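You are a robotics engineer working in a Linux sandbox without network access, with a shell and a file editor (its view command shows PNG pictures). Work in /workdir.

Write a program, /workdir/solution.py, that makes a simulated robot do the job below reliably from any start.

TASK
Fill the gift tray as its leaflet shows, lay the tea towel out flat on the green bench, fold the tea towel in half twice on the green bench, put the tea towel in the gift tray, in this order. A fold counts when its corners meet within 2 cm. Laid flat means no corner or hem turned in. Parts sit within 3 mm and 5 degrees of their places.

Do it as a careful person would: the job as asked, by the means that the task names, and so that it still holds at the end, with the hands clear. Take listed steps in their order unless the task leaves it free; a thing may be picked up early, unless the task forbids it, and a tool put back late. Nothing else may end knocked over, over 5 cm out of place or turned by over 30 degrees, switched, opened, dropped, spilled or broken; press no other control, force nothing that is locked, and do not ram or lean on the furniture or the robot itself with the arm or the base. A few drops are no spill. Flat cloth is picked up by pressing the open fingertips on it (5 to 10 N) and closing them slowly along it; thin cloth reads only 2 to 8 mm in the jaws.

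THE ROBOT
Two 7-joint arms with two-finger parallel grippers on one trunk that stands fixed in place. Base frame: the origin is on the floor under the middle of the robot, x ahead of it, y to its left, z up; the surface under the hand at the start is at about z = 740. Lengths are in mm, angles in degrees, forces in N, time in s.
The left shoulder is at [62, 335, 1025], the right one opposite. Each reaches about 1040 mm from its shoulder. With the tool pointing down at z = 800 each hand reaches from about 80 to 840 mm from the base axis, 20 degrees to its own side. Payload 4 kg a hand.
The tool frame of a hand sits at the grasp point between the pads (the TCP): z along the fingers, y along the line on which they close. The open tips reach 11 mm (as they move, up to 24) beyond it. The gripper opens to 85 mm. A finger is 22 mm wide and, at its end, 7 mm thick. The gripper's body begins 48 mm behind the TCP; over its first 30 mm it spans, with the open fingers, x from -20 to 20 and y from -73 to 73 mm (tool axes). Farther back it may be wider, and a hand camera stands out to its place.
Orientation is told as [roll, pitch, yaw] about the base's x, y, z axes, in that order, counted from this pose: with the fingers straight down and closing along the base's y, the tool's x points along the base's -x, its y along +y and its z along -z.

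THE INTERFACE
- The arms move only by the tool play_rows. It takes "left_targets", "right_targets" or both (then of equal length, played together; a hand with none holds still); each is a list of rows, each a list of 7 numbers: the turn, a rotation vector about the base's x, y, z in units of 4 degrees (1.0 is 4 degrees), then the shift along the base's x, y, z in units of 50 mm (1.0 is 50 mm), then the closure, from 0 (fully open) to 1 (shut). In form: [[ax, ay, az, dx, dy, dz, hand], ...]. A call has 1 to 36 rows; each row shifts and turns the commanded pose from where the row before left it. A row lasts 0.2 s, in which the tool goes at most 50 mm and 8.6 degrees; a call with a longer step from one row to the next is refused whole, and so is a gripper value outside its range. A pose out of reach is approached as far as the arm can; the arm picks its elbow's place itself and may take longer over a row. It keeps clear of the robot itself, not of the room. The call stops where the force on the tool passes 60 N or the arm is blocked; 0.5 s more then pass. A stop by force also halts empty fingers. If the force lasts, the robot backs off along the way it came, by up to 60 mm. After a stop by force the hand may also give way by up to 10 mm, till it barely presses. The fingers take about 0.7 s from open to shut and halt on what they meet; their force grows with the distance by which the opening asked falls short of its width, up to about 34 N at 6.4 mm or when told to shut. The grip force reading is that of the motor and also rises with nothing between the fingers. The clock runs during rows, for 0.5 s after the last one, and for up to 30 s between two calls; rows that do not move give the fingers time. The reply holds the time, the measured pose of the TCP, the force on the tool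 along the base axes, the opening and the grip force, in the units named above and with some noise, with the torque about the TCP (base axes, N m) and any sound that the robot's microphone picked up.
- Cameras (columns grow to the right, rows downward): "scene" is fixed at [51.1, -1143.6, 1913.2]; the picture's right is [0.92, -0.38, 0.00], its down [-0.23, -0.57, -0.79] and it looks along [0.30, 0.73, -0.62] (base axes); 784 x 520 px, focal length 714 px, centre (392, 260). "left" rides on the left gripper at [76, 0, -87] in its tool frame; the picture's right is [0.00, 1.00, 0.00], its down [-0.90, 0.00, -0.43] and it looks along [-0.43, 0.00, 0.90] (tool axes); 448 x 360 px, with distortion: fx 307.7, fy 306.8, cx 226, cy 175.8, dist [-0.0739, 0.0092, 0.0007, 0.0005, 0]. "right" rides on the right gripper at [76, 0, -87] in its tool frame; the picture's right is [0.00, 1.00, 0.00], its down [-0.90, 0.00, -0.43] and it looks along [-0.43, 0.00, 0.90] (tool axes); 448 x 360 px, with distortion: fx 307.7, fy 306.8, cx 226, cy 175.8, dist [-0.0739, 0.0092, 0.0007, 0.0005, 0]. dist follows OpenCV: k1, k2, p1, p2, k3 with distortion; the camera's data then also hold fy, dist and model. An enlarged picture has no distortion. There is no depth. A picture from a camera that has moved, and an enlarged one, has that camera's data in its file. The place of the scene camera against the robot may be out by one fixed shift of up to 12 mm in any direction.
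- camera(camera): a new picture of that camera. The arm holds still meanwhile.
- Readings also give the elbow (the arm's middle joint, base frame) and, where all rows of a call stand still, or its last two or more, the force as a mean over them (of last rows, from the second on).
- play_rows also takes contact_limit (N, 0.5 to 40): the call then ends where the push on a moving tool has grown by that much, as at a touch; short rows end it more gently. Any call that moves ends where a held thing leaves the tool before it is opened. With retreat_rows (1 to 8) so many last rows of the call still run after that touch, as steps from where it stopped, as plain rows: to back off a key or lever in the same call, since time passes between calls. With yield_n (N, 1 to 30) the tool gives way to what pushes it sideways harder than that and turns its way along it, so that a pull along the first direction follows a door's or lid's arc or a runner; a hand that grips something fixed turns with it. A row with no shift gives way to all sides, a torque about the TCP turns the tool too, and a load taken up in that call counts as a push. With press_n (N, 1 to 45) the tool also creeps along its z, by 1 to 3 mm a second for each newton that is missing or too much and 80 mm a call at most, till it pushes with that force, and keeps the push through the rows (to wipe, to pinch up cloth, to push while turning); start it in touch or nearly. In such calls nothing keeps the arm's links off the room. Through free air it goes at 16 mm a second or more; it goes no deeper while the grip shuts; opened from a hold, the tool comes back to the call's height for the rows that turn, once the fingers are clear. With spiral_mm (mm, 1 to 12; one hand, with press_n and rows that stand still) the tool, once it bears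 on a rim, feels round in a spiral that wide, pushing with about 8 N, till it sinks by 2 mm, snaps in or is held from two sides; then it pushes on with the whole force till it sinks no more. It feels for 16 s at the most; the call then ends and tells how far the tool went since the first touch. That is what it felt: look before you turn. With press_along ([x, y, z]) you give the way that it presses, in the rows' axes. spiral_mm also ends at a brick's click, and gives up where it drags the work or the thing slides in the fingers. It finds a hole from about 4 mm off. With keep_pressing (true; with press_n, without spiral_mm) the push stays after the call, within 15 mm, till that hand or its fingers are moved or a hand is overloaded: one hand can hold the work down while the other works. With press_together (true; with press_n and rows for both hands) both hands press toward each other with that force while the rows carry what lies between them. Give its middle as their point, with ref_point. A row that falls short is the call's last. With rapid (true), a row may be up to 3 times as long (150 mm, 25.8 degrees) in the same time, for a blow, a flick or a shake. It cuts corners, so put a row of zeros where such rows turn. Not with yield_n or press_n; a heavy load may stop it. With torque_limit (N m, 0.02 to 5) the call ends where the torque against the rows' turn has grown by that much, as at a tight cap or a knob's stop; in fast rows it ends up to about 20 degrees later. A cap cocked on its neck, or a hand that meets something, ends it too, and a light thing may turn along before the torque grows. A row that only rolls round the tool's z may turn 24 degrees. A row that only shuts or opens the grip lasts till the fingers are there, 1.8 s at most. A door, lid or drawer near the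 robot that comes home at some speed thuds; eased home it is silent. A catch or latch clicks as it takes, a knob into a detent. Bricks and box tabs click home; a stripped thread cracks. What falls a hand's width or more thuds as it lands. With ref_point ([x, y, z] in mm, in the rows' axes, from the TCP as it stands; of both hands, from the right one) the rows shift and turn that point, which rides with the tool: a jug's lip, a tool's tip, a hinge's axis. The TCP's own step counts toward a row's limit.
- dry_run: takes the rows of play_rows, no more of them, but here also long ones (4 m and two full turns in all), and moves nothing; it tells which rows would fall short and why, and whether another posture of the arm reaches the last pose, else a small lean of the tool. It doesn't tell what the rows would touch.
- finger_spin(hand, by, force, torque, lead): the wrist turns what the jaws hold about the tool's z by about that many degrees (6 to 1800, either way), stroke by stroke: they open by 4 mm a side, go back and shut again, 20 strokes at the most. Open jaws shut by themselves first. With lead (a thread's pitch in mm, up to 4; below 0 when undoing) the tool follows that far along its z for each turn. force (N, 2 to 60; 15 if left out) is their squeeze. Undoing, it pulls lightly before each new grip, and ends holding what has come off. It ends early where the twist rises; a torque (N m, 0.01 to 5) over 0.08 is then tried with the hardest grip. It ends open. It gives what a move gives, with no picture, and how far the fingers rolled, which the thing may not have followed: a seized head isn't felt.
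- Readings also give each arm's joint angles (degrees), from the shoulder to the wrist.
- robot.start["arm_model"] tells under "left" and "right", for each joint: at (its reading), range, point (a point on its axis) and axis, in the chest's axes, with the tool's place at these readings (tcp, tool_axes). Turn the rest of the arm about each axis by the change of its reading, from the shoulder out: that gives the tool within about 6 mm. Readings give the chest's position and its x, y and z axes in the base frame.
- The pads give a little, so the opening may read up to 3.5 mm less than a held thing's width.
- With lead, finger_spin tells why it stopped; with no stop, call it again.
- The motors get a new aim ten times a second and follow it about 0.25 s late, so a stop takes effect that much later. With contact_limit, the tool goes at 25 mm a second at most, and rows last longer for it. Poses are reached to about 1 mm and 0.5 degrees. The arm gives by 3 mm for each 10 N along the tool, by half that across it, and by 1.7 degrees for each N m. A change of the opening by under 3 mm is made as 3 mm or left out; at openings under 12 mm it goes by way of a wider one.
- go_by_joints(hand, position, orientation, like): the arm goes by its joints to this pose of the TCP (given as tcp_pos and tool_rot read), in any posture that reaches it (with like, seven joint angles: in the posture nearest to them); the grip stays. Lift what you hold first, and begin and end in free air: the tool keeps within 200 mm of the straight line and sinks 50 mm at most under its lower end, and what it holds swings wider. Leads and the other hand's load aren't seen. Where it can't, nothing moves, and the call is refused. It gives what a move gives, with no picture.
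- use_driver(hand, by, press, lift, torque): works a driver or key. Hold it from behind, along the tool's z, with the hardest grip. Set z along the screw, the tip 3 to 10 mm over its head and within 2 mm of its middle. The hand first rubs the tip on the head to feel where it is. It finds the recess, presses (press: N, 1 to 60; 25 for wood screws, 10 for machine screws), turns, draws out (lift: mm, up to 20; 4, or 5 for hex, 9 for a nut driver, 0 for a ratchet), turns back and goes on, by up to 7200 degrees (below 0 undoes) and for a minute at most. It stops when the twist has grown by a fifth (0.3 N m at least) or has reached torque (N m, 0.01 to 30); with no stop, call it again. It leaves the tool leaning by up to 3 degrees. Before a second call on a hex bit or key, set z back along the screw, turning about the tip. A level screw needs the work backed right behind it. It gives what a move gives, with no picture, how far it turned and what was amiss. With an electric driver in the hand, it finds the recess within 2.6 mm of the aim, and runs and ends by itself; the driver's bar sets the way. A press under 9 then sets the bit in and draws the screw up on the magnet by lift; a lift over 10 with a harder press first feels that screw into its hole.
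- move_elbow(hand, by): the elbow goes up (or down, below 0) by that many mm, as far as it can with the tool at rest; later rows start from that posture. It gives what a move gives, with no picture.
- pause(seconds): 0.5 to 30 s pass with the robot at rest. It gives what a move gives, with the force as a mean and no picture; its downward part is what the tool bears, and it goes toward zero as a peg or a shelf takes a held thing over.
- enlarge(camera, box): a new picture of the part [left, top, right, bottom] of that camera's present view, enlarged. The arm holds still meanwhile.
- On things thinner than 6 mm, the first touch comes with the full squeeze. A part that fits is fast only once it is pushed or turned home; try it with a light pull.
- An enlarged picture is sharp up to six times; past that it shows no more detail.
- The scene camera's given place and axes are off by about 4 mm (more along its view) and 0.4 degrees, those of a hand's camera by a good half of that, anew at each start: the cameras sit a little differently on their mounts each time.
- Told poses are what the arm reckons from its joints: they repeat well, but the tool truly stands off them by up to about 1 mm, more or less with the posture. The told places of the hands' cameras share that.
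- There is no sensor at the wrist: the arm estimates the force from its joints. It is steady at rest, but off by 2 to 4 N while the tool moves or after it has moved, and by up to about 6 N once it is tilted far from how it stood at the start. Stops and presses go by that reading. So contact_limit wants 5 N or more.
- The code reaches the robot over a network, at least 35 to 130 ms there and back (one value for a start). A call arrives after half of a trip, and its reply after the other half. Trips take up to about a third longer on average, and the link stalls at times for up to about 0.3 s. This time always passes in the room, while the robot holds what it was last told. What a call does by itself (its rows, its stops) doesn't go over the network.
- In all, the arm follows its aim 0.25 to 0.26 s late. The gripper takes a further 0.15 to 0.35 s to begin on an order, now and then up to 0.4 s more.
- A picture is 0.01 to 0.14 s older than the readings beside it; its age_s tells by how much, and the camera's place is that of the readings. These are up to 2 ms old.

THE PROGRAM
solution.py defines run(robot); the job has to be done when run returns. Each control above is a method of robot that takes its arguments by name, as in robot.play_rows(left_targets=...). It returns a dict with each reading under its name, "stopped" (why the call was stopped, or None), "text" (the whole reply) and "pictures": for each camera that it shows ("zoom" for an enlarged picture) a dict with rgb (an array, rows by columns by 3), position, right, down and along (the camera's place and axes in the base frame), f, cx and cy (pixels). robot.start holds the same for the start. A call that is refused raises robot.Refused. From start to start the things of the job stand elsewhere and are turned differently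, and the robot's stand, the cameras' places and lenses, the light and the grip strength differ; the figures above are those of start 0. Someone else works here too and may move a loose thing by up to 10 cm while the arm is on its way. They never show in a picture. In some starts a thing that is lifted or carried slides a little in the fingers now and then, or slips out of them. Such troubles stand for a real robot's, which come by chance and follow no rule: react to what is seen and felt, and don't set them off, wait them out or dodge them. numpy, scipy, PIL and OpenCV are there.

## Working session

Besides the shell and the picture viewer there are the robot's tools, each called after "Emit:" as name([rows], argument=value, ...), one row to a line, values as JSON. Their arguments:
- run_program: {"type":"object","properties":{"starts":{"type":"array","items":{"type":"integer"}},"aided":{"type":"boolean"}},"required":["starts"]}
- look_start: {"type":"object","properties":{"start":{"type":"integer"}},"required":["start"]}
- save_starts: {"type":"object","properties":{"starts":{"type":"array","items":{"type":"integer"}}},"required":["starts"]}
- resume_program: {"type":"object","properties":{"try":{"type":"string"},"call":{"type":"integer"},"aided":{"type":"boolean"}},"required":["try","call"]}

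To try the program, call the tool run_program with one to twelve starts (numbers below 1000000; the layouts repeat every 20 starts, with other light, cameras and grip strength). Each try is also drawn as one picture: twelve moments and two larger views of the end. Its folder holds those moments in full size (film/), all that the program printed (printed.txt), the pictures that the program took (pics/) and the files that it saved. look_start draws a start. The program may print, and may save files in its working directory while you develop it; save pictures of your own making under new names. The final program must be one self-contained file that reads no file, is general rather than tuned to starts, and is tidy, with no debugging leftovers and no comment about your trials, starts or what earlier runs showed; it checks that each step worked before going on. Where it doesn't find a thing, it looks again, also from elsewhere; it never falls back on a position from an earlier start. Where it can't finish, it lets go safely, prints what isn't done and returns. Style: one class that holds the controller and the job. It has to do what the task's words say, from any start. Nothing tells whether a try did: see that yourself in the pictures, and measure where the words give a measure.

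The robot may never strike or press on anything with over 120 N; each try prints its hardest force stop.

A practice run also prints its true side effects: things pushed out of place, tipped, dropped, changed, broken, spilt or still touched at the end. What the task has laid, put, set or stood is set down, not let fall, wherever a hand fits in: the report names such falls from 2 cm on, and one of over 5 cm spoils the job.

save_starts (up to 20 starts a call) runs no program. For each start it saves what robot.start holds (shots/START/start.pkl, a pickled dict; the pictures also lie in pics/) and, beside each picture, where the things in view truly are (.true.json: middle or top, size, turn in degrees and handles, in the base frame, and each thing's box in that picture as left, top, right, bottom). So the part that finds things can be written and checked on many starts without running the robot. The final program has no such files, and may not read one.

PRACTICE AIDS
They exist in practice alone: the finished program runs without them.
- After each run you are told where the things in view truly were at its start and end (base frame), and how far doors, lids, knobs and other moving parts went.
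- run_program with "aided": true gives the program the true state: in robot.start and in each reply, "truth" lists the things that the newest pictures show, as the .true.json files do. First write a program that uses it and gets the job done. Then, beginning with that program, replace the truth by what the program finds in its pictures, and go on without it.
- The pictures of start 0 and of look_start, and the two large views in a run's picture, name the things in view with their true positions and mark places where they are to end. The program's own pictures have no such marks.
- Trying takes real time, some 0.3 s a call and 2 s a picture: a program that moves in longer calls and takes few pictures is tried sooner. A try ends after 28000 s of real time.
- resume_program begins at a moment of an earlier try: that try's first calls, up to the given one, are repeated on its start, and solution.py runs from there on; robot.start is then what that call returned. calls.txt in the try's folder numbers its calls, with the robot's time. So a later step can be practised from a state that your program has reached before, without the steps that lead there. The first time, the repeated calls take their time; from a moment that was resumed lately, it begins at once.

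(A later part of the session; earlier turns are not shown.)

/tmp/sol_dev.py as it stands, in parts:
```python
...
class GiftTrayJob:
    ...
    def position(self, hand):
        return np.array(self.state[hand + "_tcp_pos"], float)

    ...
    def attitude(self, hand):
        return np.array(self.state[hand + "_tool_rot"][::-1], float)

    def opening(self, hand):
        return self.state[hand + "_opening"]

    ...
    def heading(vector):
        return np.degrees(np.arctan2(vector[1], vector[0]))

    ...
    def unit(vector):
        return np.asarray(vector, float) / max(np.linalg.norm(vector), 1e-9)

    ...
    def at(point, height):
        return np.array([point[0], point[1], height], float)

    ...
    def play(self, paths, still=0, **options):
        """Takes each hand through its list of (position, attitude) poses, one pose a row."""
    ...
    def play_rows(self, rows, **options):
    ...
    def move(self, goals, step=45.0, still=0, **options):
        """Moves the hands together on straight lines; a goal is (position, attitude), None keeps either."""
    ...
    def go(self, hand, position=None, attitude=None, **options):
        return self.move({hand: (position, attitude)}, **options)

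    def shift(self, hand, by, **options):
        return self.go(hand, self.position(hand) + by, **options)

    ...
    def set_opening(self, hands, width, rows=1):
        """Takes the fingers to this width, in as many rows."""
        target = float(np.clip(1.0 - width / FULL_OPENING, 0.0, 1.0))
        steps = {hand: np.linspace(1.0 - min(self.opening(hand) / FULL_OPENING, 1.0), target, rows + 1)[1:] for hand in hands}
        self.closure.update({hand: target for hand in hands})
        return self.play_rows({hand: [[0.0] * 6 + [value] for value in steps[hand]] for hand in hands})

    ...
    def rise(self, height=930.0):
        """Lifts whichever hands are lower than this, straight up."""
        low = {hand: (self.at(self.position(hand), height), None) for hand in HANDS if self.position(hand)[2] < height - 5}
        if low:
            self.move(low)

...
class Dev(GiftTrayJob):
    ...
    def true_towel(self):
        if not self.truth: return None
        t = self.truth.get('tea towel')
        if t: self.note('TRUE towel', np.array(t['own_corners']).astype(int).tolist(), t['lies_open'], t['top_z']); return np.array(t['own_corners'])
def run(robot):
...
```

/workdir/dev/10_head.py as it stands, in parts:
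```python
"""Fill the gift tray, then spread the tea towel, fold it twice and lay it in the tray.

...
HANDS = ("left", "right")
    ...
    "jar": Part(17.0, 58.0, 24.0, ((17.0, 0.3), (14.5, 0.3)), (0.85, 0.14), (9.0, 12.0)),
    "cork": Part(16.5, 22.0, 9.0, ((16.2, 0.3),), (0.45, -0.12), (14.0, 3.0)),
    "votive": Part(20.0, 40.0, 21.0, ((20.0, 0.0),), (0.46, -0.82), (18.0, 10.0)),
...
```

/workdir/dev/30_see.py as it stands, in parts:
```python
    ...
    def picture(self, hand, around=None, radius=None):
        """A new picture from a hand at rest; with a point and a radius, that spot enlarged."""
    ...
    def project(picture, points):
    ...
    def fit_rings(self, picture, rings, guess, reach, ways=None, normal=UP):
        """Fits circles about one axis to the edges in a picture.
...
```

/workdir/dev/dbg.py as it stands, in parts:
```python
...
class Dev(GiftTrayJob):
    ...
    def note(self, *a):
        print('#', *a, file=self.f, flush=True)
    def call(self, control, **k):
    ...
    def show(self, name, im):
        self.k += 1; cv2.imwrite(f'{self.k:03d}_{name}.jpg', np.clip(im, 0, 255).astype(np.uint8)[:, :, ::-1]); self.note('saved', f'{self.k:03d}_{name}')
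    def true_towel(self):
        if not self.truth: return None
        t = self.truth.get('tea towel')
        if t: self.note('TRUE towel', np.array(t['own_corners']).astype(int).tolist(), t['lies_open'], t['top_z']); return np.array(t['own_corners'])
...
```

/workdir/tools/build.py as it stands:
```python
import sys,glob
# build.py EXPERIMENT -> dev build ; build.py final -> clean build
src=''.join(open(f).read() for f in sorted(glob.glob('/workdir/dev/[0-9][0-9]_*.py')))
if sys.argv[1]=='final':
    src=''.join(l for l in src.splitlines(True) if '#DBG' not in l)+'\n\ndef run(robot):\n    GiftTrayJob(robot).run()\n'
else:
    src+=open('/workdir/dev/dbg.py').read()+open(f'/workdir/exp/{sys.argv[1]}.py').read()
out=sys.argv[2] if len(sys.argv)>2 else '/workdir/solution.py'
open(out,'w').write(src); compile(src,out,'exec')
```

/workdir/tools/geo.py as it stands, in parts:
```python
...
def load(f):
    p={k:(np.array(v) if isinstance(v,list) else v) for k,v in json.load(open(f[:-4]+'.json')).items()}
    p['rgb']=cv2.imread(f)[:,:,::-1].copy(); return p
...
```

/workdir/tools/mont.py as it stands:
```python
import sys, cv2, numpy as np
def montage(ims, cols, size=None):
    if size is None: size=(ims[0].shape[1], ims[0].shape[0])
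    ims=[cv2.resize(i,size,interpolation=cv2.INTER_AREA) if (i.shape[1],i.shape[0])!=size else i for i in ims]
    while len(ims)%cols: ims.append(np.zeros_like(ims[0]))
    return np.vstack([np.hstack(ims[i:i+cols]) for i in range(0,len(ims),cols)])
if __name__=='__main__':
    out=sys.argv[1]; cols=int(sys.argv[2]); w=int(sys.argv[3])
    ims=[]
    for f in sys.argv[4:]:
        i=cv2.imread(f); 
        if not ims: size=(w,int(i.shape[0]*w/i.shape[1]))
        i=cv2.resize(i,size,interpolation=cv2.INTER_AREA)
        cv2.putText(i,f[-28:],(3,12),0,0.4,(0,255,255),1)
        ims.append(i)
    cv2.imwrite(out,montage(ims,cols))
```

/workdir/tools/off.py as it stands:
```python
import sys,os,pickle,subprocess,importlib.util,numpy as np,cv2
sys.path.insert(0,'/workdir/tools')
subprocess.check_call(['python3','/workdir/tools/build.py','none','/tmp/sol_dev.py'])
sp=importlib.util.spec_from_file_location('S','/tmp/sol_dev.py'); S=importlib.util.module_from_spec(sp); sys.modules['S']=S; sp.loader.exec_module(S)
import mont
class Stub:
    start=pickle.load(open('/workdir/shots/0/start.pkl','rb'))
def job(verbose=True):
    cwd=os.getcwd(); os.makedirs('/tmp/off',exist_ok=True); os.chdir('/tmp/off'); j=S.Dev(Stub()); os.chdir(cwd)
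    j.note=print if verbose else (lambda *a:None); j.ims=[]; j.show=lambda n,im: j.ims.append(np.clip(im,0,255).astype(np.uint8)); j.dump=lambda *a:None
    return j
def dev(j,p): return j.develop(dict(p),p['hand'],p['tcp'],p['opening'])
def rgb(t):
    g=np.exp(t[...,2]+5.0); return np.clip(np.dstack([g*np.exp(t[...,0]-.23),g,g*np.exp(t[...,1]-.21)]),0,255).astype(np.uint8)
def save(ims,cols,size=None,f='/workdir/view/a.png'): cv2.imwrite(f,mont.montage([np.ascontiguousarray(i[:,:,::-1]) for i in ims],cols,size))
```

```bash
cd /workdir && echo == 1;  python3 tools/lg.py 008:1 "over tin" 26 all; echo == 18; python3 tools/lg.py 008:18 "over tin" 44 | cut -c1-120
```

```text
== 1
# over tin [545.6 150.1 782 ] 1.0
# TRUE tin [545, 151, 761] [740, 782] tilt 0 yaw -72.0
[20 t36]  L p[545.7 149.7 828.2] a[90 0 0] F[0.7 0.2 -0.8] o70.3 g0.1 
003 # near tin [551  155.5 782 ] 0.11
# plan tin [((10.85), ([90.,  0.,  0.]), ([90.,  0.,  0.])), ((8.60), ([90., -8.,  0.]), ([90., -8.,  0.])), ((6.78), ([ 90., -15.,   0.]), ([ 90., -15.,   0.]))]
[22 t40]  L p[545.6 149.9 880] a[90 0 0] F[-0.2 0.9 -0.9] o70.3 g0.2 
# travel left [545.6 150.1 880 ] [90  0  0.] [40.]
[23 t41]  L p[546.3 149.5 880.4] a[90 0 0] F[0.4 0.9 -1.3] o85.2 g0.0 
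# spot tin [[0.6, 630, 122]]
# plan tin [((10.79), ([120.,   0.,   0.]), ([90.,  0.,  0.])), ((8.55), ([80., -8.,  0.]), ([90., -8.,  0.])), ((6.75), ([ 80., -15.,   0.]), ([ 90., -15.,   0.]))]
# travel left [630 122 880.] [120   0   0.] [40.]
[25 t46]  L p[629.5 122.2 880.8] a[120 0 0] F[-1.9 0.9 -1.1] o85.2 g0.1 
# spot tin [[0.91, 638, 124]]
004 # over tin [637.2 124.9 782 ] 1.0
# TRUE tin [637, 125, 761] [740, 782] tilt 0 yaw -73.0
[28 t48]  L p[637.7 125.0 827.4] a[120 0 0] F[-0.3 -0.1 -0.8] o70.3 g0.0 
005 # near tin [637  124.6 782 ] 1.0
[30 t48]  L p[636.8 124.6 811.1] a[120 0 0] F[-0.1 0.5 -1] o70.3 g0.0 
[31 t50] {contact_limit: 7} L p[636.6 124.7 782.5] a[120 0 0] F[-1.0 1.2 -0.8] o70.3 g0.1 
[32 t52]  L p[637.3 124.9 783.8] a[120 0 0] F[-1.2 -0.3 0.8] o49.6 g23.3 
[33 t53]  L p[637.3 124.9 783.8] a[120 0 0] F[-1.1 -0.4 0.7] o49.6 g23.3 
[34 t54]  L p[637.4 124.9 783.8] a[120 0 0] F[-1.1 -0.4 0.8] o49.6 g23.3 
006 # sag tin [0.2 6.3] 0.92
# TRUE tin [637, 125, 761] [740, 782] tilt 0 yaw -73.0
[36 t55]  L p[637.0 124.6 797.6] a[120 0 0] F[-1.3 0.0 -0.9] o49.6 g23.3 
# travel left [496  444.7 835.8] [90  0  0.] [22.]
== 18
# over tin [570.9  86.5 782 ] 1.0
# TRUE tin [572, 87, 761] [740, 782] tilt 0 yaw -101.0
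003 # near tin [574.8  86.5 782 ] 0.11
004 # over tin [637.1 103  782 ] 1.0
# TRUE tin [638, 104, 761] [740, 782] tilt 0 yaw -105.0
005 # near tin [637.2 103.1 782 ] 1.0
006 # sag tin [-0.9 10 ] 1.0
# TRUE tin [638, 105, 761] [740, 782] tilt 0 yaw -105.0
007 008 # sag tin [-0.4  8.1] 1.0
# TRUE tin [401, 267, 814] [792, 835] tilt 1 yaw -105.0
# mouth tin [470.2 270.3 762 ] 0.85 tray frame [95  80.6] slide 0.5
# touch, high by 10.68
# pressed, high by -0.41
009 # placed tin [-5.2  2.4  0 ] 1.0 clicked False
# TRUE tin [465, 274, 769] [748, 790] tilt 0 yaw -105.0
# tray 0.72 [388 370 267.]
011 # over tin [466.4 276.3 782 ] 1.0
# TRUE tin [465, 274, 769] [748, 790] tilt 0 yaw -105.0
012 # near tin [466.8 278.4 782 ] 0.94
013 # sag tin [ 3.2 -2.9] 0.92
# TRUE tin [465, 274, 769] [748, 790] tilt 0 yaw -105.0
014 015 # sag tin [3  2.4] 1.0
# TRUE tin [394, 265, 821] [800, 843] tilt 1 yaw -75.0
# mouth tin [464  273.4 762 ] 0.85 tray frame [95.5 81.1] slide 0.0
# touch, high by 6.00
# pressed, high by 5.60
016 017 # sag tin [2.8 4.5] 1.0
# TRUE tin [394, 264, 821] [799, 842] tilt 1 yaw -79.0
# mouth tin [464.2 273.5 762 ] 0.85 tray frame [95.4 81.3] slide 0.0
# touch, high by 6.00
# pressed, high by 5.80
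018 019 # sag tin [2.9 3.2] 0.92
# TRUE tin [394, 264, 821] [800, 842] tilt 0 yaw -79.0
# mouth tin [464.2 273.5 762 ] 0.85 tray frame [95.4 81.3] slide 0.0
# touch, high by 6.00
# pressed, high by 5.70
# tray 0.72 [388 368 267.]
021 # over tin [466.2 276.3 782 ] 1.0
# TRUE tin [465, 274, 769] [748, 790] tilt 0 yaw -109.0
022 # near tin [467.1 278.5 782 ] 0.94
023 # sag tin [ 2.9 -2.2] 0.92
# TRUE tin [465, 274, 769] [748, 790] tilt 0 yaw -109.0
024 025 # sag tin [ 2.9 -1.1] 1.0
# TRUE tin [395, 262, 821] [799, 842] tilt 1 yaw -79.0
```

```bash
cd /workdir && echo == 13; python3 tools/lg.py 008:13 "over tin" 60 | grep -v TRUE | cut -c1-150 | head -40; awk '/^\[/{ if (match($0,/ey=[0-9]+/)) { e=substr($0,RSTART+3,RLENGTH-3); if (e+0>425 && $0 ~ / L /) print substr($0,1,150)} }' runs/008_start13/log.txt | head -12; python3 tools/mont.py view/a.png 4 330 runs/008_start0/02[0-5]_ring.jpg runs/008_start3/02[45]_ring.jpg
```

```text
== 13
# over tin [648.2 113.2 782 ] 1.0
003 # near tin [648.6 113.2 782 ] 1.0
004 # sag tin [-0.1  6.3] 1.0
005 006 # sag tin [0  5.6] 1.0
# mouth tin [404  412.3 762 ] 0.92 tray frame [95.7 82.1] slide 0.2
# touch, high by -0.35
# pressed, high by -0.35
007 # placed tin [ 0.1 -0   0 ] 1.0 clicked False
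008 # over lid [633  -72.7 752 ] 1.0
009 # near lid [633.4 -72.9 752 ] 1.0
010 # sag lid [-0.1  9.2] 1.0
011 012 # sag lid [2.8 8.3] 1.0
# mouth lid [405 413 790.] 1.0 tray frame [96.3 81 ] slide 2.9
# touch, high by 7.43
# pressed, high by 1.03
013 # placed lid [0.5 1.5 0 ] 1.0 clicked False
# press touch high by 0.88
[72 t94] {press_n: 32, dn} L p[405.9 412.6 816.1] a[90 0 0] F[-7.9 1.0 31.8] o0.0 g32.4 heard: snap
014 # over jar [441.7  51.8 798 ] 0.88
015 # near jar [441.7  52.1 798 ] 0.88
016 # sag jar [0.7 0.7] 0.83
017 018 # sag jar [-1.2 -8.3] 0.83
# mouth jar [490.9 417.9 762 ] 1.0 tray frame [95.9 -3.9] slide 0.0
# touch, high by 0.20
# pressed, high by 0.20
019 # placed jar [0.4 0.5 0 ] 1.0 clicked False
020 # over cork [337.2 113.9 762 ] 1.0
021 # near cork [337.3 113.8 762 ] 1.0
022 # sag cork [ 0.3 -1.4] 0.92
023 024 # sag cork [ 0.2 -0.9] 0.83
# mouth cork [490.6 418.3 806 ] 1.0 tray frame [96.2 -3.7] slide 0.0
# touch, high by 2.29
# pressed, high by 1.99
025 # placed cork [0.5 1.1 0 ] 0.88 clicked False
# press touch high by 1.88
[132 t159] {press_n: 32, dn} L p[492.7 418.3 842.7] a[90 0 0] F[-6.1 -2.3 31.2] o0.0 g33.3 heard: snap
026 # over votive [534.6  83.1 780 ] 1.0
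027 # near votive [538.7  88.1 780 ] 0.0
028 # over votive [598.9  53.6 780 ] 1.0
029 # near votive [598.8  53.4 780 ] 1.0
[95 t120] {'contact_limit': 6} L p[491.2 418.3 805.2] a[90 0 0] F[1.1 1.6 3.0] o33.6 g42.1 j3=-14 j7=90 ey=427 stopped in row 7 (left hand): the force
[96 t121]  L p[491.2 418.2 805.2] a[90 0 0] F[1.3 1.5 2.6] o45.6 g0.1 j3=-14 j7=90 ey=427 
[97 t122]  L p[491.2 418.2 805.2] a[90 0 0] F[1.3 1.5 2.4] o45.6 g0.0 j3=-14 j7=90 ey=427 
[122 t148] {'contact_limit': 6} L p[490.8 418.7 834.5] a[90 0 0] F[1.8 1.5 1.5] o32.9 g41.5 j3=-15 j7=91 ey=426 stopped in row 6 (left hand): the forc
[123 t149] {'press_n': 10, 'press_along': [0.0, 0.0, -1.0]} L p[491.3 418.7 834.2] a[90 0 0] F[0.1 1.1 10.3] o32.9 g41.7 j3=-15 j7=91 ey=426 
[124 t151]  L p[491.2 418.6 834.3] a[90 0 0] F[1.4 1.4 0.2] o43.5 g0.1 j3=-16 j7=91 ey=426 
[125 t152]  L p[491.2 418.6 834.4] a[90 0 0] F[1.3 1.3 0.1] o43.5 g0.1 j3=-16 j7=91 ey=426 
[156 t191]  L p[639.1 419.8 833.5] a[90 0 0] F[0.5 0.7 -0.6] o39.5 g41.4 j3=-17 j7=89 ey=431 
[159 t192]  L p[572.0 421.3 834.3] a[90 0 0] F[1.9 0.9 -0.7] o39.5 g41.9 j3=-18 j7=89 ey=435 the left upper arm leant on something, up to 10 N
[160 t193]  L p[573.5 420.8 818.9] a[90 0 0] F[0.7 1.5 0.4] o39.5 g41.4 j3=-17 j7=88 ey=436 the left upper arm leant on something, up to 39 N | hardes
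[161 t194]  L p[573.9 420.2 815.1] a[90 0 -1] F[-0.7 2.1 0.2] o39.5 g41.2 j3=-17 j7=88 ey=437 the left upper arm leant on something, up to 53 N | hard
[162 t195] {'contact_limit': 6} L p[575.7 419.9 810.0] a[89 0 -1] F[-0.2 2.6 -1.7] o39.5 g41.5 j3=-17 j7=88 ey=436 the left upper arm leant on somethi
```

View /workdir/view/a.png

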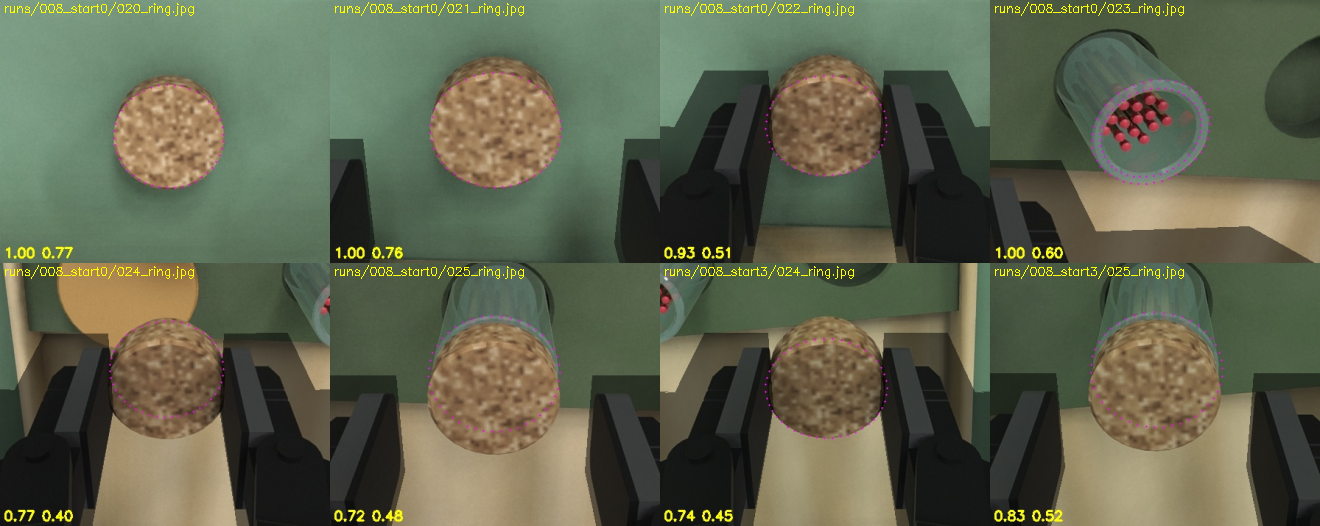

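```bash
cd /workdir && python3 - <<'E'
def sub(f,a,b):
    s=open(f).read(); assert s.count(a)==1,(f,a,s.count(a)); open(f,'w').write(s.replace(a,b))
sub('dev/10_head.py','((16.2, 0.3),)','((16.2, 0.3), (16.5, 12.0))')
E
cat > /tmp/t3.py <<'E'
import sys,glob; sys.path.insert(0,'/workdir/tools')
from off import *
np.set_printoptions(precision=1,suppress=True)
j=job(False)
for cap in (10,11,12,13):
  out=[]
  for s in (0,3,4,5,7,22):
    for n in (21,22,24,25):
        try: p,args,me,tr=pickle.load(open(f'runs/008_start{s}/{n:03d}_ring.pkl','rb'))
        except: continue
        if abs(args[0][0][0]-16.2)>.01: continue
        j.mount_error=me; j.bench_tint={'left':np.zeros(3)}; p=dev(j,p); sc=[]
        j.debug_rings=lambda pic,pts,sh,s_,a: sc.append(s_)
        m,sh=j.fit_rings(p,((16.2,.3),(16.5,cap)),*args[1:])
        d=m-args[1] if args[3] is None else np.linalg.lstsq(args[3].T,m-args[1],rcond=None)[0]+4
        out.append((sc[0],n,d[:2].round(1).tolist()))
  print(cap,np.mean([o[0] for o in out]).round(3),[o[1:] for o in out] if cap==12 else '')
ims=[]
for s in (0,3,4,5,7,13,18,9):
    pics,tr=pickle.load(open(f'runs/008_start{s}/001_survey.pkl','rb'))
    c=np.array(tr['tea towel']['own_corners']); mid=np.array(tr['tea towel']['centre'])
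    p=min(pics,key=lambda p:np.linalg.norm(j.project(p,mid)-[224,150]))
    im=cv2.resize(p['rgb'],None,fx=1.6,fy=1.6,interpolation=cv2.INTER_CUBIC)
    for i,q in enumerate(j.project(p,c)*1.6): cv2.circle(im,tuple(int(v) for v in q),5,(0,255,255),1); cv2.putText(im,str(i),(int(q[0])+6,int(q[1])),0,0.5,(0,0,255),2)
    u,v=(j.project(p,mid)*1.6).astype(int); u=np.clip(u,200,516); v=np.clip(v,170,406)
    ims.append(im[v-170:v+170,u-200:u+200])
save(ims,4)
E
python3 /tmp/t3.py; grep FILLED runs/008_*/log.txt
```

```text
10 0.482 
11 0.48 
12 0.478 [(21, [4.3, 4.3]), (22, [-0.1, 4.4]), (24, [-0.1, 0.7]), (25, [5.0, 5.6]), (21, [4.6, 4.7]), (22, [0.5, 3.9]), (24, [0.4, 3.6]), (25, [4.3, 5.6]), (21, [4.5, 4.2]), (22, [-0.1, 5.5]), (24, [-0.1, 4.5]), (25, [4.9, 5.9]), (21, [4.5, 4.0]), (22, [0.5, 6.2]), (24, [0.3, 9.4]), (25, [5.2, 5.3]), (21, [4.2, 4.7]), (22, [-0.3, 9.5]), (24, [-0.5, 7.5]), (25, [4.4, 6.0]), (21, [4.0, 4.9]), (22, [-0.8, 8.1]), (24, [-0.6, 9.1]), (25, [4.6, 5.9])]
13 0.465 
runs/008_start13/log.txt:# FILLED at call 221
runs/008_start18/log.txt:# FILLED at call 388
runs/008_start22/log.txt:# FILLED at call 160
runs/008_start4/log.txt:# FILLED at call 158
runs/008_start5/log.txt:# FILLED at call 159
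runs/008_start7/log.txt:# FILLED at call 160
```

View /workdir/view/a.png

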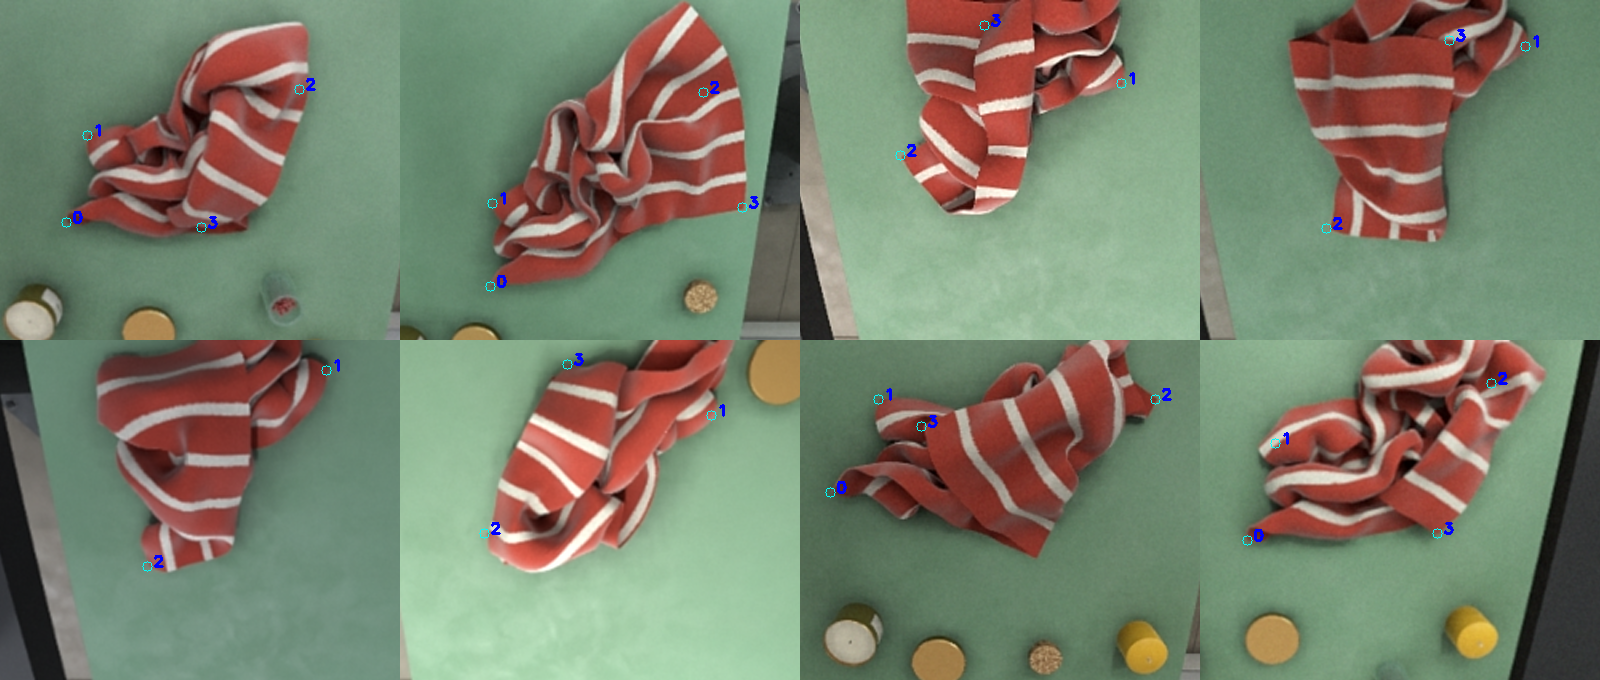

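```bash
cd /workdir && sed -i 's/(16.5, 12.0))/(16.5, 11.0))/' dev/10_head.py && cat >> dev/dbg.py <<'E'
def _snap(self, name, cams=('scene',), box=(170, 0, 690, 345)):
    for c in cams:
        r = self.call('enlarge', camera=c, box=list(box)) if c == 'scene' else self.call('camera', camera=c)
        self.show(name, r['pictures']['zoom' if c == 'scene' else c]['rgb'])
    return self.true_towel()
Dev.snap = _snap
def _xpinch(self, goals, width=42.0, rows=12, force=7):
    hands = list(goals)
    self.rise(860.0)
    for h in hands: self.closure[h] = 1 - width / 85
    self.move({h: (self.at(p, max(860.0, self.position(h)[2])), (y, 0, 0)) for h, (p, y) in goals.items()})
    self.move({h: (self.at(p, 800.0), (y, 0, 0)) for h, (p, y) in goals.items()}, still=1)
    for h, (p, y) in goals.items():
        self.go(h, self.at(p, 755.0), (y, 0, 0), contact_limit=6, step=5.0)
    vals = np.r_[[1 - width / 85] * 2, np.linspace(1 - width / 85, 1, rows), 1, 1]
    self.closure.update({h: 1.0 for h in hands})
    self.play_rows({h: [[0.0] * 6 + [v] for v in vals] for h in hands}, press_n=force)
Dev.xpinch = _xpinch
E
cat > exp/c1.py <<'E'
def experiment(j):
    j.rise(1000.0)
    j.move({'left':((450,240,1110),(90,0,0)),'right':((470,-170,1110),(-90,0,0))},still=2)
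    j.picture('left'); j.picture('right')
    c=j.snap('start')
    mid=np.array(j.truth['tea towel']['centre'])
    j.go('right',(450,-400,1110),(-90,0,0))
    p=c[0][:2]+18*j.unit(mid[:2]-c[0][:2])
    j.xpinch({'left':(p,j.heading(mid-c[0])-90)})
    j.snap('pinched',('left',))
    j.go('left',j.at(p,900))
    j.snap('pinched',('left',))
    j.go('left',(480,0,1200),(120,0,0))
    j.go('left',(520,0,1380),(120,50,0),still=5)
    j.snap('hang')
    j.go('right',(450,-330,1000),(-90,0,0))
    j.go('right',(480,-300,950),(90,-80,0),still=2)
    j.snap('hang',('right','left'))
    j.note('HANG',j.n)
E
python3 tools/build.py c1
```

```text
(no output)
```

Emit:
resume_program(try="runs/008_start7", call=160, aided=true)

```text
start 7: the program ran to its end; ended at 214 s after 20 calls; force stops 0; side effects: gift towel is still touched; picture: runs/009_start7/film.png
truly, at the start (base frame, mm): gift tray middle [419.0, 304.0, 755.0], turned -96.0 degrees; candle tin middle [538.0, 96.0, 761.0], turned -69.0 degrees; match jar middle [608.0, 135.0, 769.0], turned -74.0 degrees; beeswax votive middle [452.0, 69.0, 765.0], turned 117.0 degrees; tin lid middle [286.0, 15.0, 746.0], turned -87.0 degrees; jar cork middle [370.0, 39.0, 751.0], turned 32.0 degrees; tea towel middle [380.0, -123.0, 761.0], its own corners [[476.0, -21.0, 751.0], [485.0, -76.0, 746.0], [312.0, -248.0, 741.0], [407.0, -42.0, 762.0]], 21% lying open; green bench top [588.0, -244.0, 740.0], turned -90.0 degrees; gift tray top [422.0, 342.0, 744.0], turned -96.0 degrees; gift tray leaflet middle [761.0, 136.0, 873.0], turned -94.0 degrees
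truly, at the end (base frame, mm): gift tray middle [419.0, 304.0, 755.0], turned -96.0 degrees; candle tin middle [491.0, 201.0, 769.0], turned -69.0 degrees; match jar middle [406.0, 209.0, 777.0], turned -74.0 degrees; beeswax votive middle [325.0, 217.0, 773.0], turned 117.0 degrees; tin lid middle [491.0, 201.0, 787.0], turned -87.0 degrees; jar cork middle [406.0, 209.0, 808.0], turned 32.0 degrees; tea towel middle [536.0, -34.0, 1117.0], its own corners [[529.0, -15.0, 1360.0], [588.0, -23.0, 1110.0], [586.0, -39.0, 877.0], [505.0, 32.0, 976.0]], 10% lying open; green bench top [588.0, -244.0, 740.0], turned -90.0 degrees; gift tray top [423.0, 342.0, 744.0], turned -96.0 degrees; yellow t-shirt middle [472.0, -568.0, 775.0], its own corners (two of the hem, then the upper outer ends) [[392.0, -564.0, 743.0], [468.0, -546.0, 742.0], [490.0, -667.0, 741.0], [412.0, -496.0, 743.0]], the middle of its top edge [565.0, -621.0, 742.0], 17% lying open
```

```bash
cd /workdir; python3 tools/lg.py 009:7 "." 40 all; python3 tools/mont.py view/a.png 4 400 runs/009_start7/*.jpg
```

```text
[1 t177]  L p[324.5 216.8 999.8] a[90 0 0] F[2.2 -1.3 1.7] o85.2 g0.1
[2 t179]  L p[450.6 240.3 1109.4] a[90 0 0] F[1.7 -0.1 0.7] o85.2 g0.1 R p[469.9 -170.2 1109.4] a[-90 0 0] F[-0.8 -2.2 0.3] o85.2 g0.0
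001 # TRUE towel [[476, -21, 751], [485, -76, 746], [312, -248, 741], [407, -42, 762]] 0.21 806.0
[6 t182]  R p[450.5 -398.8 1110.6] a[-90 0 0] F[0.3 -0.9 0.5] o85.2 g0.0
[7 t184]  L p[463.5 -34.8 1109.8] a[137 0 0] F[2.1 -0.3 0.5] o42.4 g0.1
[8 t186]  L p[463.3 -33.5 799.9] a[137 0 0] F[3.4 2.1 1] o42.4 g0.1
[9 t188] {contact_limit: 6} L p[464.6 -34.9 766.9] a[137 0 0] F[2.2 -0.5 2.5] o42.4 g0.5 STOP r 9 (left hand): touch
[10 t199] {press_n: 7} L p[464.9 -35.5 767.8] a[136 0 0] F[0.7 -1.8 7.3] o2.9 g11.9
002 # TRUE towel [[463, -33, 743], [497, -76, 741], [319, -243, 741], [415, -34, 757]] 0.22 805.0
[12 t200]  L p[462.0 -32.7 897.4] a[136 0 0] F[2.6 0.0 -0.7] o2.9 g12.0
003 # TRUE towel [[461, -30, 872], [519, -77, 743], [320, -242, 741], [406, -35, 800]] 0.23 884.0
[14 t202]  L p[480.5 0.8 1200.5] a[120 1 0] F[2.2 0.9 0.4] o2.9 g12.7
[15 t205]  L p[519.8 -0.8 1378.5] a[120 49 0] F[2.8 0.7 1.9] o2.9 g11.8
004 # TRUE towel [[529, -15, 1360], [586, -29, 1109], [578, -44, 876], [509, 33, 976]] 0.1 1374.0
[17 t207]  R p[449.9 -331.5 1000.1] a[-90 0 0] F[-0.9 -0.4 1] o85.2 g0.0
[18 t214]  R p[479.5 -297.7 950.1] a[90 -80 0] F[-4.6 -0.7 0.2] o85.2 g0.0
005 006 # TRUE towel [[529, -15, 1360], [588, -23, 1110], [585, -39, 877], [505, 32, 976]] 0.1 1374.0
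# HANG 20
# real time 140
```

View /workdir/view/a.png

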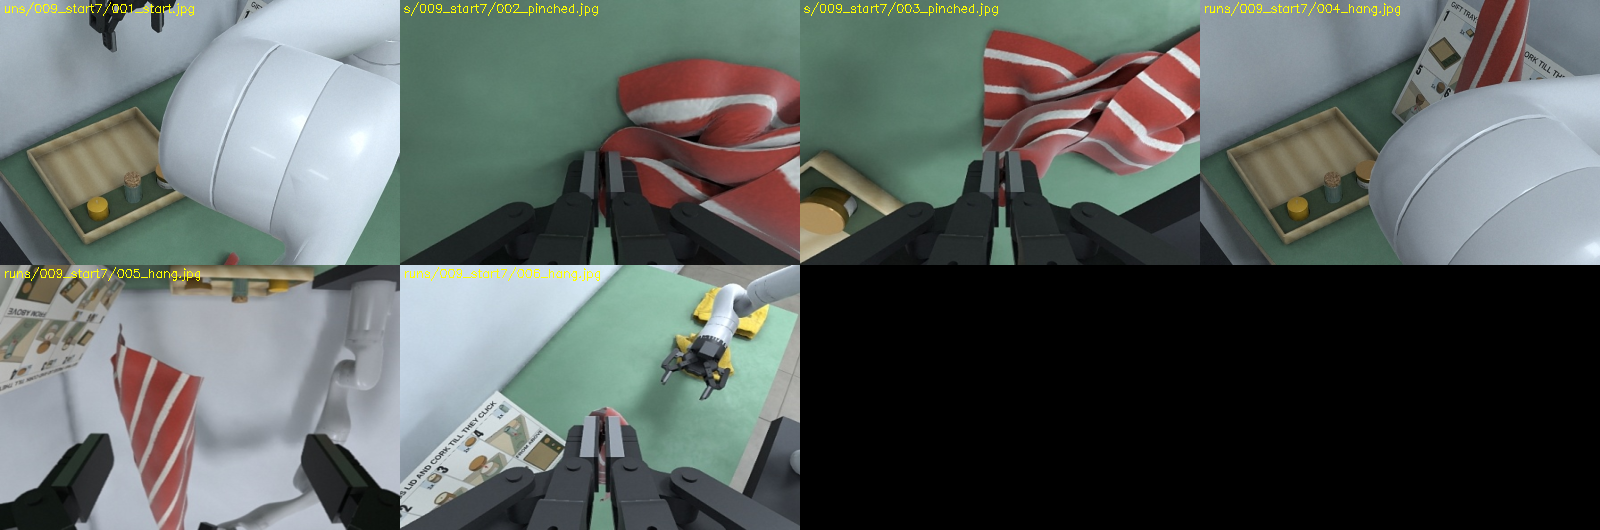

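```bash
cd /workdir && python3 - <<'E'
s=open('dev/dbg.py').read()
s=s.replace("    self.rise(860.0)\n    for h in hands: self.closure","    for h in hands: self.closure")
s+='''
def _resume(self):
    for h in HANDS: self.closure[h] = 1.0 if self.opening(h) < 12 else 1 - min(self.opening(h) / 85, 1)
Dev.resume = _resume
'''
open('dev/dbg.py','w').write(s)
E
cat > exp/c2.py <<'E'
def experiment(j):
    j.resume()
    j.go('right',(450,-380,1050),(90,0,0))
    j.go('right',(450,-380,1000),(-90,10,0))
    j.go('left',(480,-200,1290),(120,25,0),still=3)
    j.go('left',(480,120,1000),(90,0,0),step=25)
    j.go('right',(480,-230,960),(-90,20,0),still=2)
    c=j.snap('tip',('right',))
    u=j.unit(c[0][:2]-c[2][:2])
    j.xpinch({'right':(c[2][:2]+15*u,j.heading(u)-180)})
    j.snap('pinched',('right',))
    j.shift('right',(0,0,120))
    j.move({'left':((540,130,1030),(90,0,0)),'right':((540,-300,1030),(-90,0,0))},still=2)
    j.snap('diag',('right','left'))
    j.move({'left':((540,140,1030),(90,0,0)),'right':((540,-315,1030),(-90,0,0))},still=2)
    j.snap('diag',('scene',),(300,60,700,330))
    j.move({'left':((540,140,990),(90,0,0)),'right':((540,-315,990),(-90,0,0))},step=25)
    j.move({'left':((330,140,790),(90,0,0)),'right':((330,-315,790),(-90,0,0))},step=20)
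    j.move({'left':((300,140,770),(90,0,0)),'right':((300,-315,770),(-90,0,0))},step=20)
    j.set_opening(['right'],40)
    j.go('right',(300,-315,900))
    j.go('right',(430,-130,1100),(-90,20,0),still=2)
    c=j.snap('W',('right',))
    j.note('W',j.n)
E
python3 tools/build.py c2
```

```text
(no output)
```

Emit:
resume_program(try="runs/009_start7", call=20, aided=true)

```text
start 7: the program ran to its end; ended at 79 s after 24 calls; force stops 0; side effects: none; picture: runs/010_start7/film.png
truly, at the start (base frame, mm): gift tray middle [419.0, 304.0, 755.0], turned -96.0 degrees; candle tin middle [538.0, 96.0, 761.0], turned -69.0 degrees; match jar middle [608.0, 135.0, 769.0], turned -74.0 degrees; beeswax votive middle [452.0, 69.0, 765.0], turned 117.0 degrees; tin lid middle [286.0, 15.0, 746.0], turned -87.0 degrees; jar cork middle [370.0, 39.0, 751.0], turned 32.0 degrees; tea towel middle [380.0, -123.0, 761.0], its own corners [[476.0, -21.0, 751.0], [485.0, -76.0, 746.0], [312.0, -248.0, 741.0], [407.0, -42.0, 762.0]], 21% lying open; green bench top [588.0, -244.0, 740.0], turned -90.0 degrees; gift tray top [422.0, 342.0, 744.0], turned -96.0 degrees; gift tray leaflet middle [761.0, 136.0, 873.0], turned -94.0 degrees
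truly, at the end (base frame, mm): gift tray middle [419.0, 304.0, 755.0], turned -96.0 degrees; candle tin middle [538.0, 96.0, 761.0], turned -69.0 degrees; match jar middle [608.0, 135.0, 769.0], turned -74.0 degrees; beeswax votive middle [452.0, 69.0, 765.0], turned 117.0 degrees; tin lid middle [286.0, 15.0, 746.0], turned -87.0 degrees; jar cork middle [370.0, 39.0, 751.0], turned 32.0 degrees; tea towel middle [440.0, -242.0, 755.0], its own corners [[439.0, -147.0, 762.0], [594.0, -183.0, 744.0], [284.0, -328.0, 747.0], [473.0, -244.0, 758.0]], 28% lying open; green bench top [588.0, -244.0, 740.0], turned -90.0 degrees; gift tray top [422.0, 342.0, 744.0], turned -96.0 degrees
```

```bash
cd /workdir && wc -l runs/009_start7/calls.txt; tail -2 runs/009_start7/calls.txt | cut -c1-150
```

```text
180 runs/009_start7/calls.txt
179 214.1 s camera
180 214.1 s camera
```

Emit:
resume_program(try="runs/009_start7", call=180, aided=true)

```text
start 7: the program ran to its end; ended at 262 s after 24 calls; force stops 0; side effects: gift towel is still touched; picture: runs/011_start7/film.png
truly, at the start (base frame, mm): gift tray middle [419.0, 304.0, 755.0], turned -96.0 degrees; candle tin middle [538.0, 96.0, 761.0], turned -69.0 degrees; match jar middle [608.0, 135.0, 769.0], turned -74.0 degrees; beeswax votive middle [452.0, 69.0, 765.0], turned 117.0 degrees; tin lid middle [286.0, 15.0, 746.0], turned -87.0 degrees; jar cork middle [370.0, 39.0, 751.0], turned 32.0 degrees; tea towel middle [380.0, -123.0, 761.0], its own corners [[476.0, -21.0, 751.0], [485.0, -76.0, 746.0], [312.0, -248.0, 741.0], [407.0, -42.0, 762.0]], 21% lying open; green bench top [588.0, -244.0, 740.0], turned -90.0 degrees; gift tray top [422.0, 342.0, 744.0],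 turned -96.0 degrees; gift tray leaflet middle [761.0, 136.0, 873.0], turned -94.0 degrees
truly, at the end (base frame, mm): gift tray middle [419.0, 304.0, 755.0], turned -96.0 degrees; candle tin middle [491.0, 201.0, 769.0], turned -69.0 degrees; match jar middle [406.0, 209.0, 777.0], turned -74.0 degrees; beeswax votive middle [325.0, 217.0, 773.0], turned 117.0 degrees; tin lid middle [491.0, 201.0, 787.0], turned -87.0 degrees; jar cork middle [406.0, 209.0, 808.0], turned 32.0 degrees; tea towel middle [348.0, -82.0, 744.0], its own corners [[301.0, 139.0, 744.0], [516.0, 23.0, 742.0], [304.0, -322.0, 742.0], [465.0, -200.0, 747.0]], 56% lying open; green bench top [588.0, -244.0, 740.0], turned -90.0 degrees; gift tray top [423.0, 342.0, 744.0], turned -96.0 degrees
```

```bash
cd /workdir; python3 tools/lg.py 011:7 "." 40 all | cut -c1-170; python3 tools/mont.py view/a.png 3 448 runs/011_start7/*.jpg
```

```text
[1 t217]  R p[449.9 -380.6 1050.9] a[90 0 0] F[-0.5 0.0 -0.3] o85.2 g0.1
[2 t222]  R p[450.0 -381.0 999.7] a[-90 10 0] F[-2.5 0.0 1.2] o85.2 g0.0
[3 t225]  L p[489.9 -148.4 1311.8] a[120 31 0] F[2.8 0.6 0.2] o2.9 g12.1 left hand out of reach, approached as far as the arm can: row 4 (row 4: joint 4 at its end (1 is 
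[4 t229]  L p[479.7 120.6 1000.1] a[90 0 0] F[2.2 -0.1 -0.4] o2.9 g12.2
[5 t231]  R p[479.7 -229.7 959.5] a[-90 20 0] F[-0.8 0.2 0.2] o85.2 g0.1
001 # TRUE towel [[480, 123, 975], [557, 20, 758], [533, -152, 741], [456, 24, 741]] 0.25 988.0
[7 t232]  R p[530.2 -137.6 960.3] a[-79 0 0] F[-0.8 0.3 0.2] o42.0 g0.0
[8 t234]  R p[529.7 -137.5 799.2] a[-79 0 0] F[-0.5 0.0 1.3] o42.0 g0.1
[9 t236] {contact_limit: 6} R p[530.6 -136.7 765.1] a[-79 0 0] F[0.0 1.1 2.6] o42.4 g0.3 STOP r 9 (right hand): touch
[10 t246] {press_n: 7} R p[531.6 -136.8 766.8] a[-79 0 0] F[-1.1 0.6 6.4] o3.1 g7.8
002 # TRUE towel [[480, 122, 975], [556, 20, 758], [536, -153, 741], [456, 27, 741]] 0.24 988.0
[12 t248]  R p[530.5 -137.8 882.3] a[-79 0 0] F[0.1 0.2 0] o3.1 g8.0
[13 t250]  L p[539.7 129.5 1029.4] a[90 0 0] F[3.9 -0.3 -0.1] o2.9 g12.8 R p[540.0 -299.6 1030.3] a[-90 0 0] F[-0.5 -0.3 -1.1] o2.9 g7.9
003 004 # TRUE towel [[540, 131, 1004], [575, 12, 776], [541, -318, 1003], [538, -200, 805]] 0.17 1020.0
[16 t251]  L p[540.2 139.7 1030.4] a[90 0 0] F[2.4 0.1 0.2] o2.9 g12.2 R p[540.0 -314.7 1029.3] a[-90 0 0] F[-1.1 0.9 0.9] o3.1 g8.0
005 # TRUE towel [[541, 142, 1005], [578, 11, 786], [541, -333, 1002], [546, -198, 811]] 0.16 1022.0
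[18 t252]  L p[539.9 140.3 989.7] a[90 0 0] F[2.7 -0.3 1] o2.9 g11.5 R p[540.3 -315.2 991.9] a[-90 0 0] F[-1.7 0.7 0.9] o3.1 g7.9
[19 t256]  L p[329.6 141.1 790.6] a[90 0 0] F[2.6 -1.3 0.9] o2.9 g11.7 R p[329.8 -314.8 789.1] a[-90 0 0] F[-0.2 -0.5 0.8] o2.9 g8.1
[20 t258]  L p[300.8 139.4 770.7] a[90 0 0] F[2.7 0.0 2.3] o2.4 g25.0 R p[300.8 -315.2 770.2] a[-90 0 0] F[0.7 0.9 0.3] o2.9 g7.5
[21 t259]  R p[300.8 -315.1 770.3] a[-90 0 0] F[0.4 1.0 0.2] o40.0 g0.2
[22 t260]  R p[299.5 -315.3 900.1] a[-90 0 0] F[-0.5 -0.8 0.6] o40.0 g0.0
[23 t262]  R p[429.9 -130.1 1099.5] a[-90 20 0] F[-1.3 -1.5 0.8] o40.0 g0.0
006 # TRUE towel [[301, 139, 744], [516, 23, 742], [304, -322, 742], [465, -200, 747]] 0.56 763.0
# W 24
# real time 209
```

View /workdir/view/a.png

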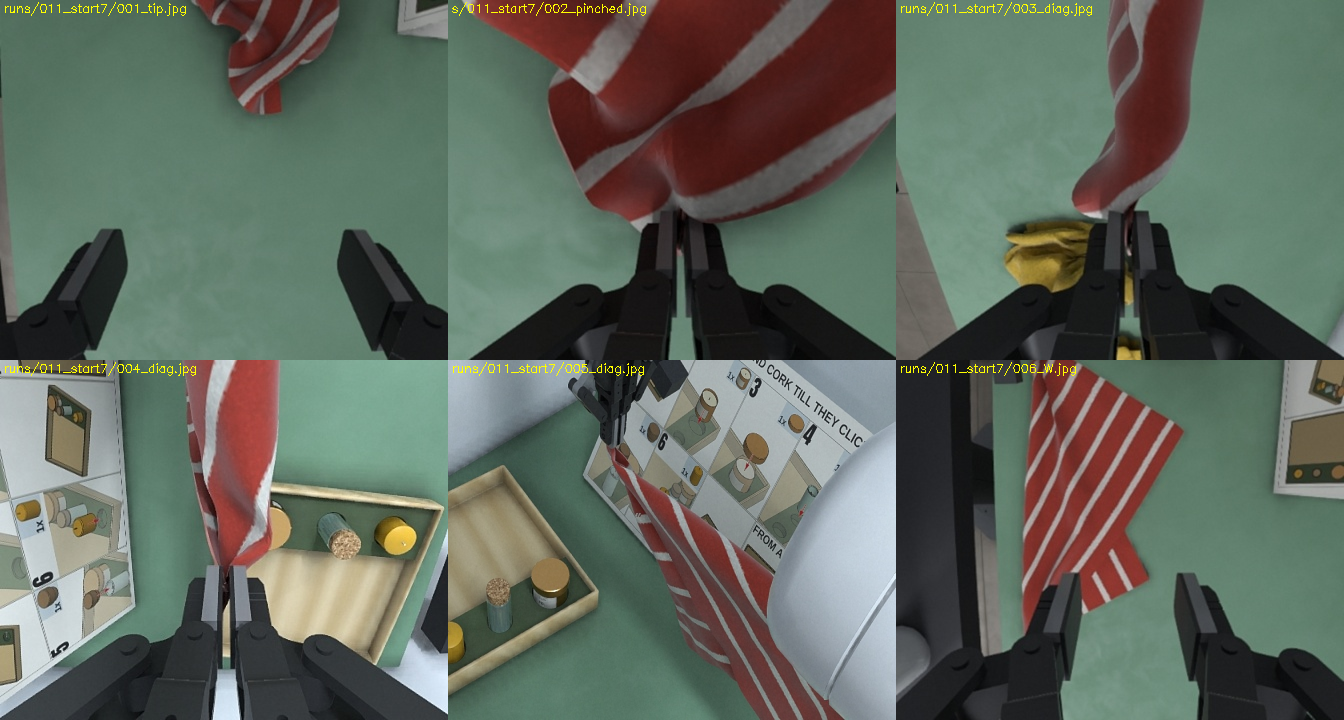

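```bash
cd /workdir && cat > exp/c3.py <<'E'
def experiment(j):
    j.resume()
    c=j.snap('W',('right',))
    A,B,C,D=c[:,:2]
    u=j.unit(j.unit(A-D)+j.unit(C-D))
    j.xpinch({'right':(D+20*u,j.heading(u)-90+180)})
    j.snap('pinched',('right',))
    j.move({'left':(j.at(j.position('left'),900),None),'right':(j.at(j.position('right'),900),None)})
    j.move({'left':((560,100,1070),(90,0,0)),'right':((560,-260,1070),(-90,0,0))},still=2)
    j.snap('edge',('scene',),(300,60,700,330))
    j.move({'left':((560,108,1070),(90,0,0)),'right':((560,-268,1070),(-90,0,0))},still=2)
    j.snap('edge',('right',))
    j.move({'left':((560,108,1020),(90,0,0)),'right':((560,-268,1020),(-90,0,0))},step=25)
    j.move({'left':((330,108,790),(90,0,0)),'right':((330,-268,790),(-90,0,0))},step=20)
    j.move({'left':((290,108,772),(90,0,0)),'right':((290,-268,772),(-90,0,0))},step=20)
    j.snap('down',('right','left'))
    j.set_opening(HANDS,45)
    j.rise(900)
    j.move({'left':((430,200,1100),(90,0,0)),'right':((430,-100,1150),(-90,20,0))},still=2)
    c=j.snap('flat',('right',))
    j.note('FLAT',j.n)
    A,B,C,D=c[:,:2]
    f=j.unit(B+C-A-D); e=j.unit(A-D); y=j.heading(f)
    j.xpinch({'left':(A+10*f-16*e,y+90),'right':(D+10*f+16*e,y-90)})
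    j.snap('pinched',('right','left'))
    w=np.linalg.norm(B-A); path={'left':[],'right':[]}
    for t in np.linspace(0,1,19)[1:]:
        for h,P,Q in (('left',A+10*f-16*e,B-8*f-16*e),('right',D+10*f+16*e,C-8*f+16*e)):
            s=(1-np.cos(np.pi*t))/2
            path[h].append((j.at(P+(Q-P)*s,768+6*t+0.36*w*np.sin(np.pi*t)),j.attitude(h)))
    j.play(path,still=1)
    j.snap('over',('right','left'))
    j.set_opening(HANDS,36)
    j.rise(900)
    j.move({'left':((430,200,1100),(90,0,0)),'right':((470,-100,1100),(-90,20,0))},still=2)
    c=j.snap('fold1',('right',))
E
python3 tools/build.py c3
```

```text
(no output)
```

Emit:
resume_program(try="runs/011_start7", call=204, aided=true)

```text
start 7: the program ran to its end; ended at 321 s after 34 calls; force stops 0; side effects: none; picture: runs/012_start7/film.png
truly, at the start (base frame, mm): gift tray middle [419.0, 304.0, 755.0], turned -96.0 degrees; candle tin middle [538.0, 96.0, 761.0], turned -69.0 degrees; match jar middle [608.0, 135.0, 769.0], turned -74.0 degrees; beeswax votive middle [452.0, 69.0, 765.0], turned 117.0 degrees; tin lid middle [286.0, 15.0, 746.0], turned -87.0 degrees; jar cork middle [370.0, 39.0, 751.0], turned 32.0 degrees; tea towel middle [380.0, -123.0, 761.0], its own corners [[476.0, -21.0, 751.0], [485.0, -76.0, 746.0], [312.0, -248.0, 741.0], [407.0, -42.0, 762.0]], 21% lying open; green bench top [588.0, -244.0, 740.0], turned -90.0 degrees; gift tray top [422.0, 342.0, 744.0], turned -96.0 degrees; gift tray leaflet middle [761.0, 136.0, 873.0], turned -94.0 degrees
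truly, at the end (base frame, mm): gift tray middle [419.0, 304.0, 755.0], turned -96.0 degrees; candle tin middle [491.0, 201.0, 769.0], turned -69.0 degrees; match jar middle [406.0, 209.0, 777.0], turned -74.0 degrees; beeswax votive middle [325.0, 217.0, 773.0], turned 117.0 degrees; tin lid middle [491.0, 201.0, 787.0], turned -87.0 degrees; jar cork middle [406.0, 209.0, 808.0], turned 32.0 degrees; tea towel middle [387.0, -211.0, 750.0], its own corners [[443.0, -82.0, 756.0], [488.0, -101.0, 743.0], [507.0, -382.0, 742.0], [448.0, -338.0, 745.0]], 34% lying open; gift tray top [423.0, 342.0, 744.0], turned -96.0 degrees; gift tray leaflet middle [761.0, 136.0, 873.0], turned -94.0 degrees
```

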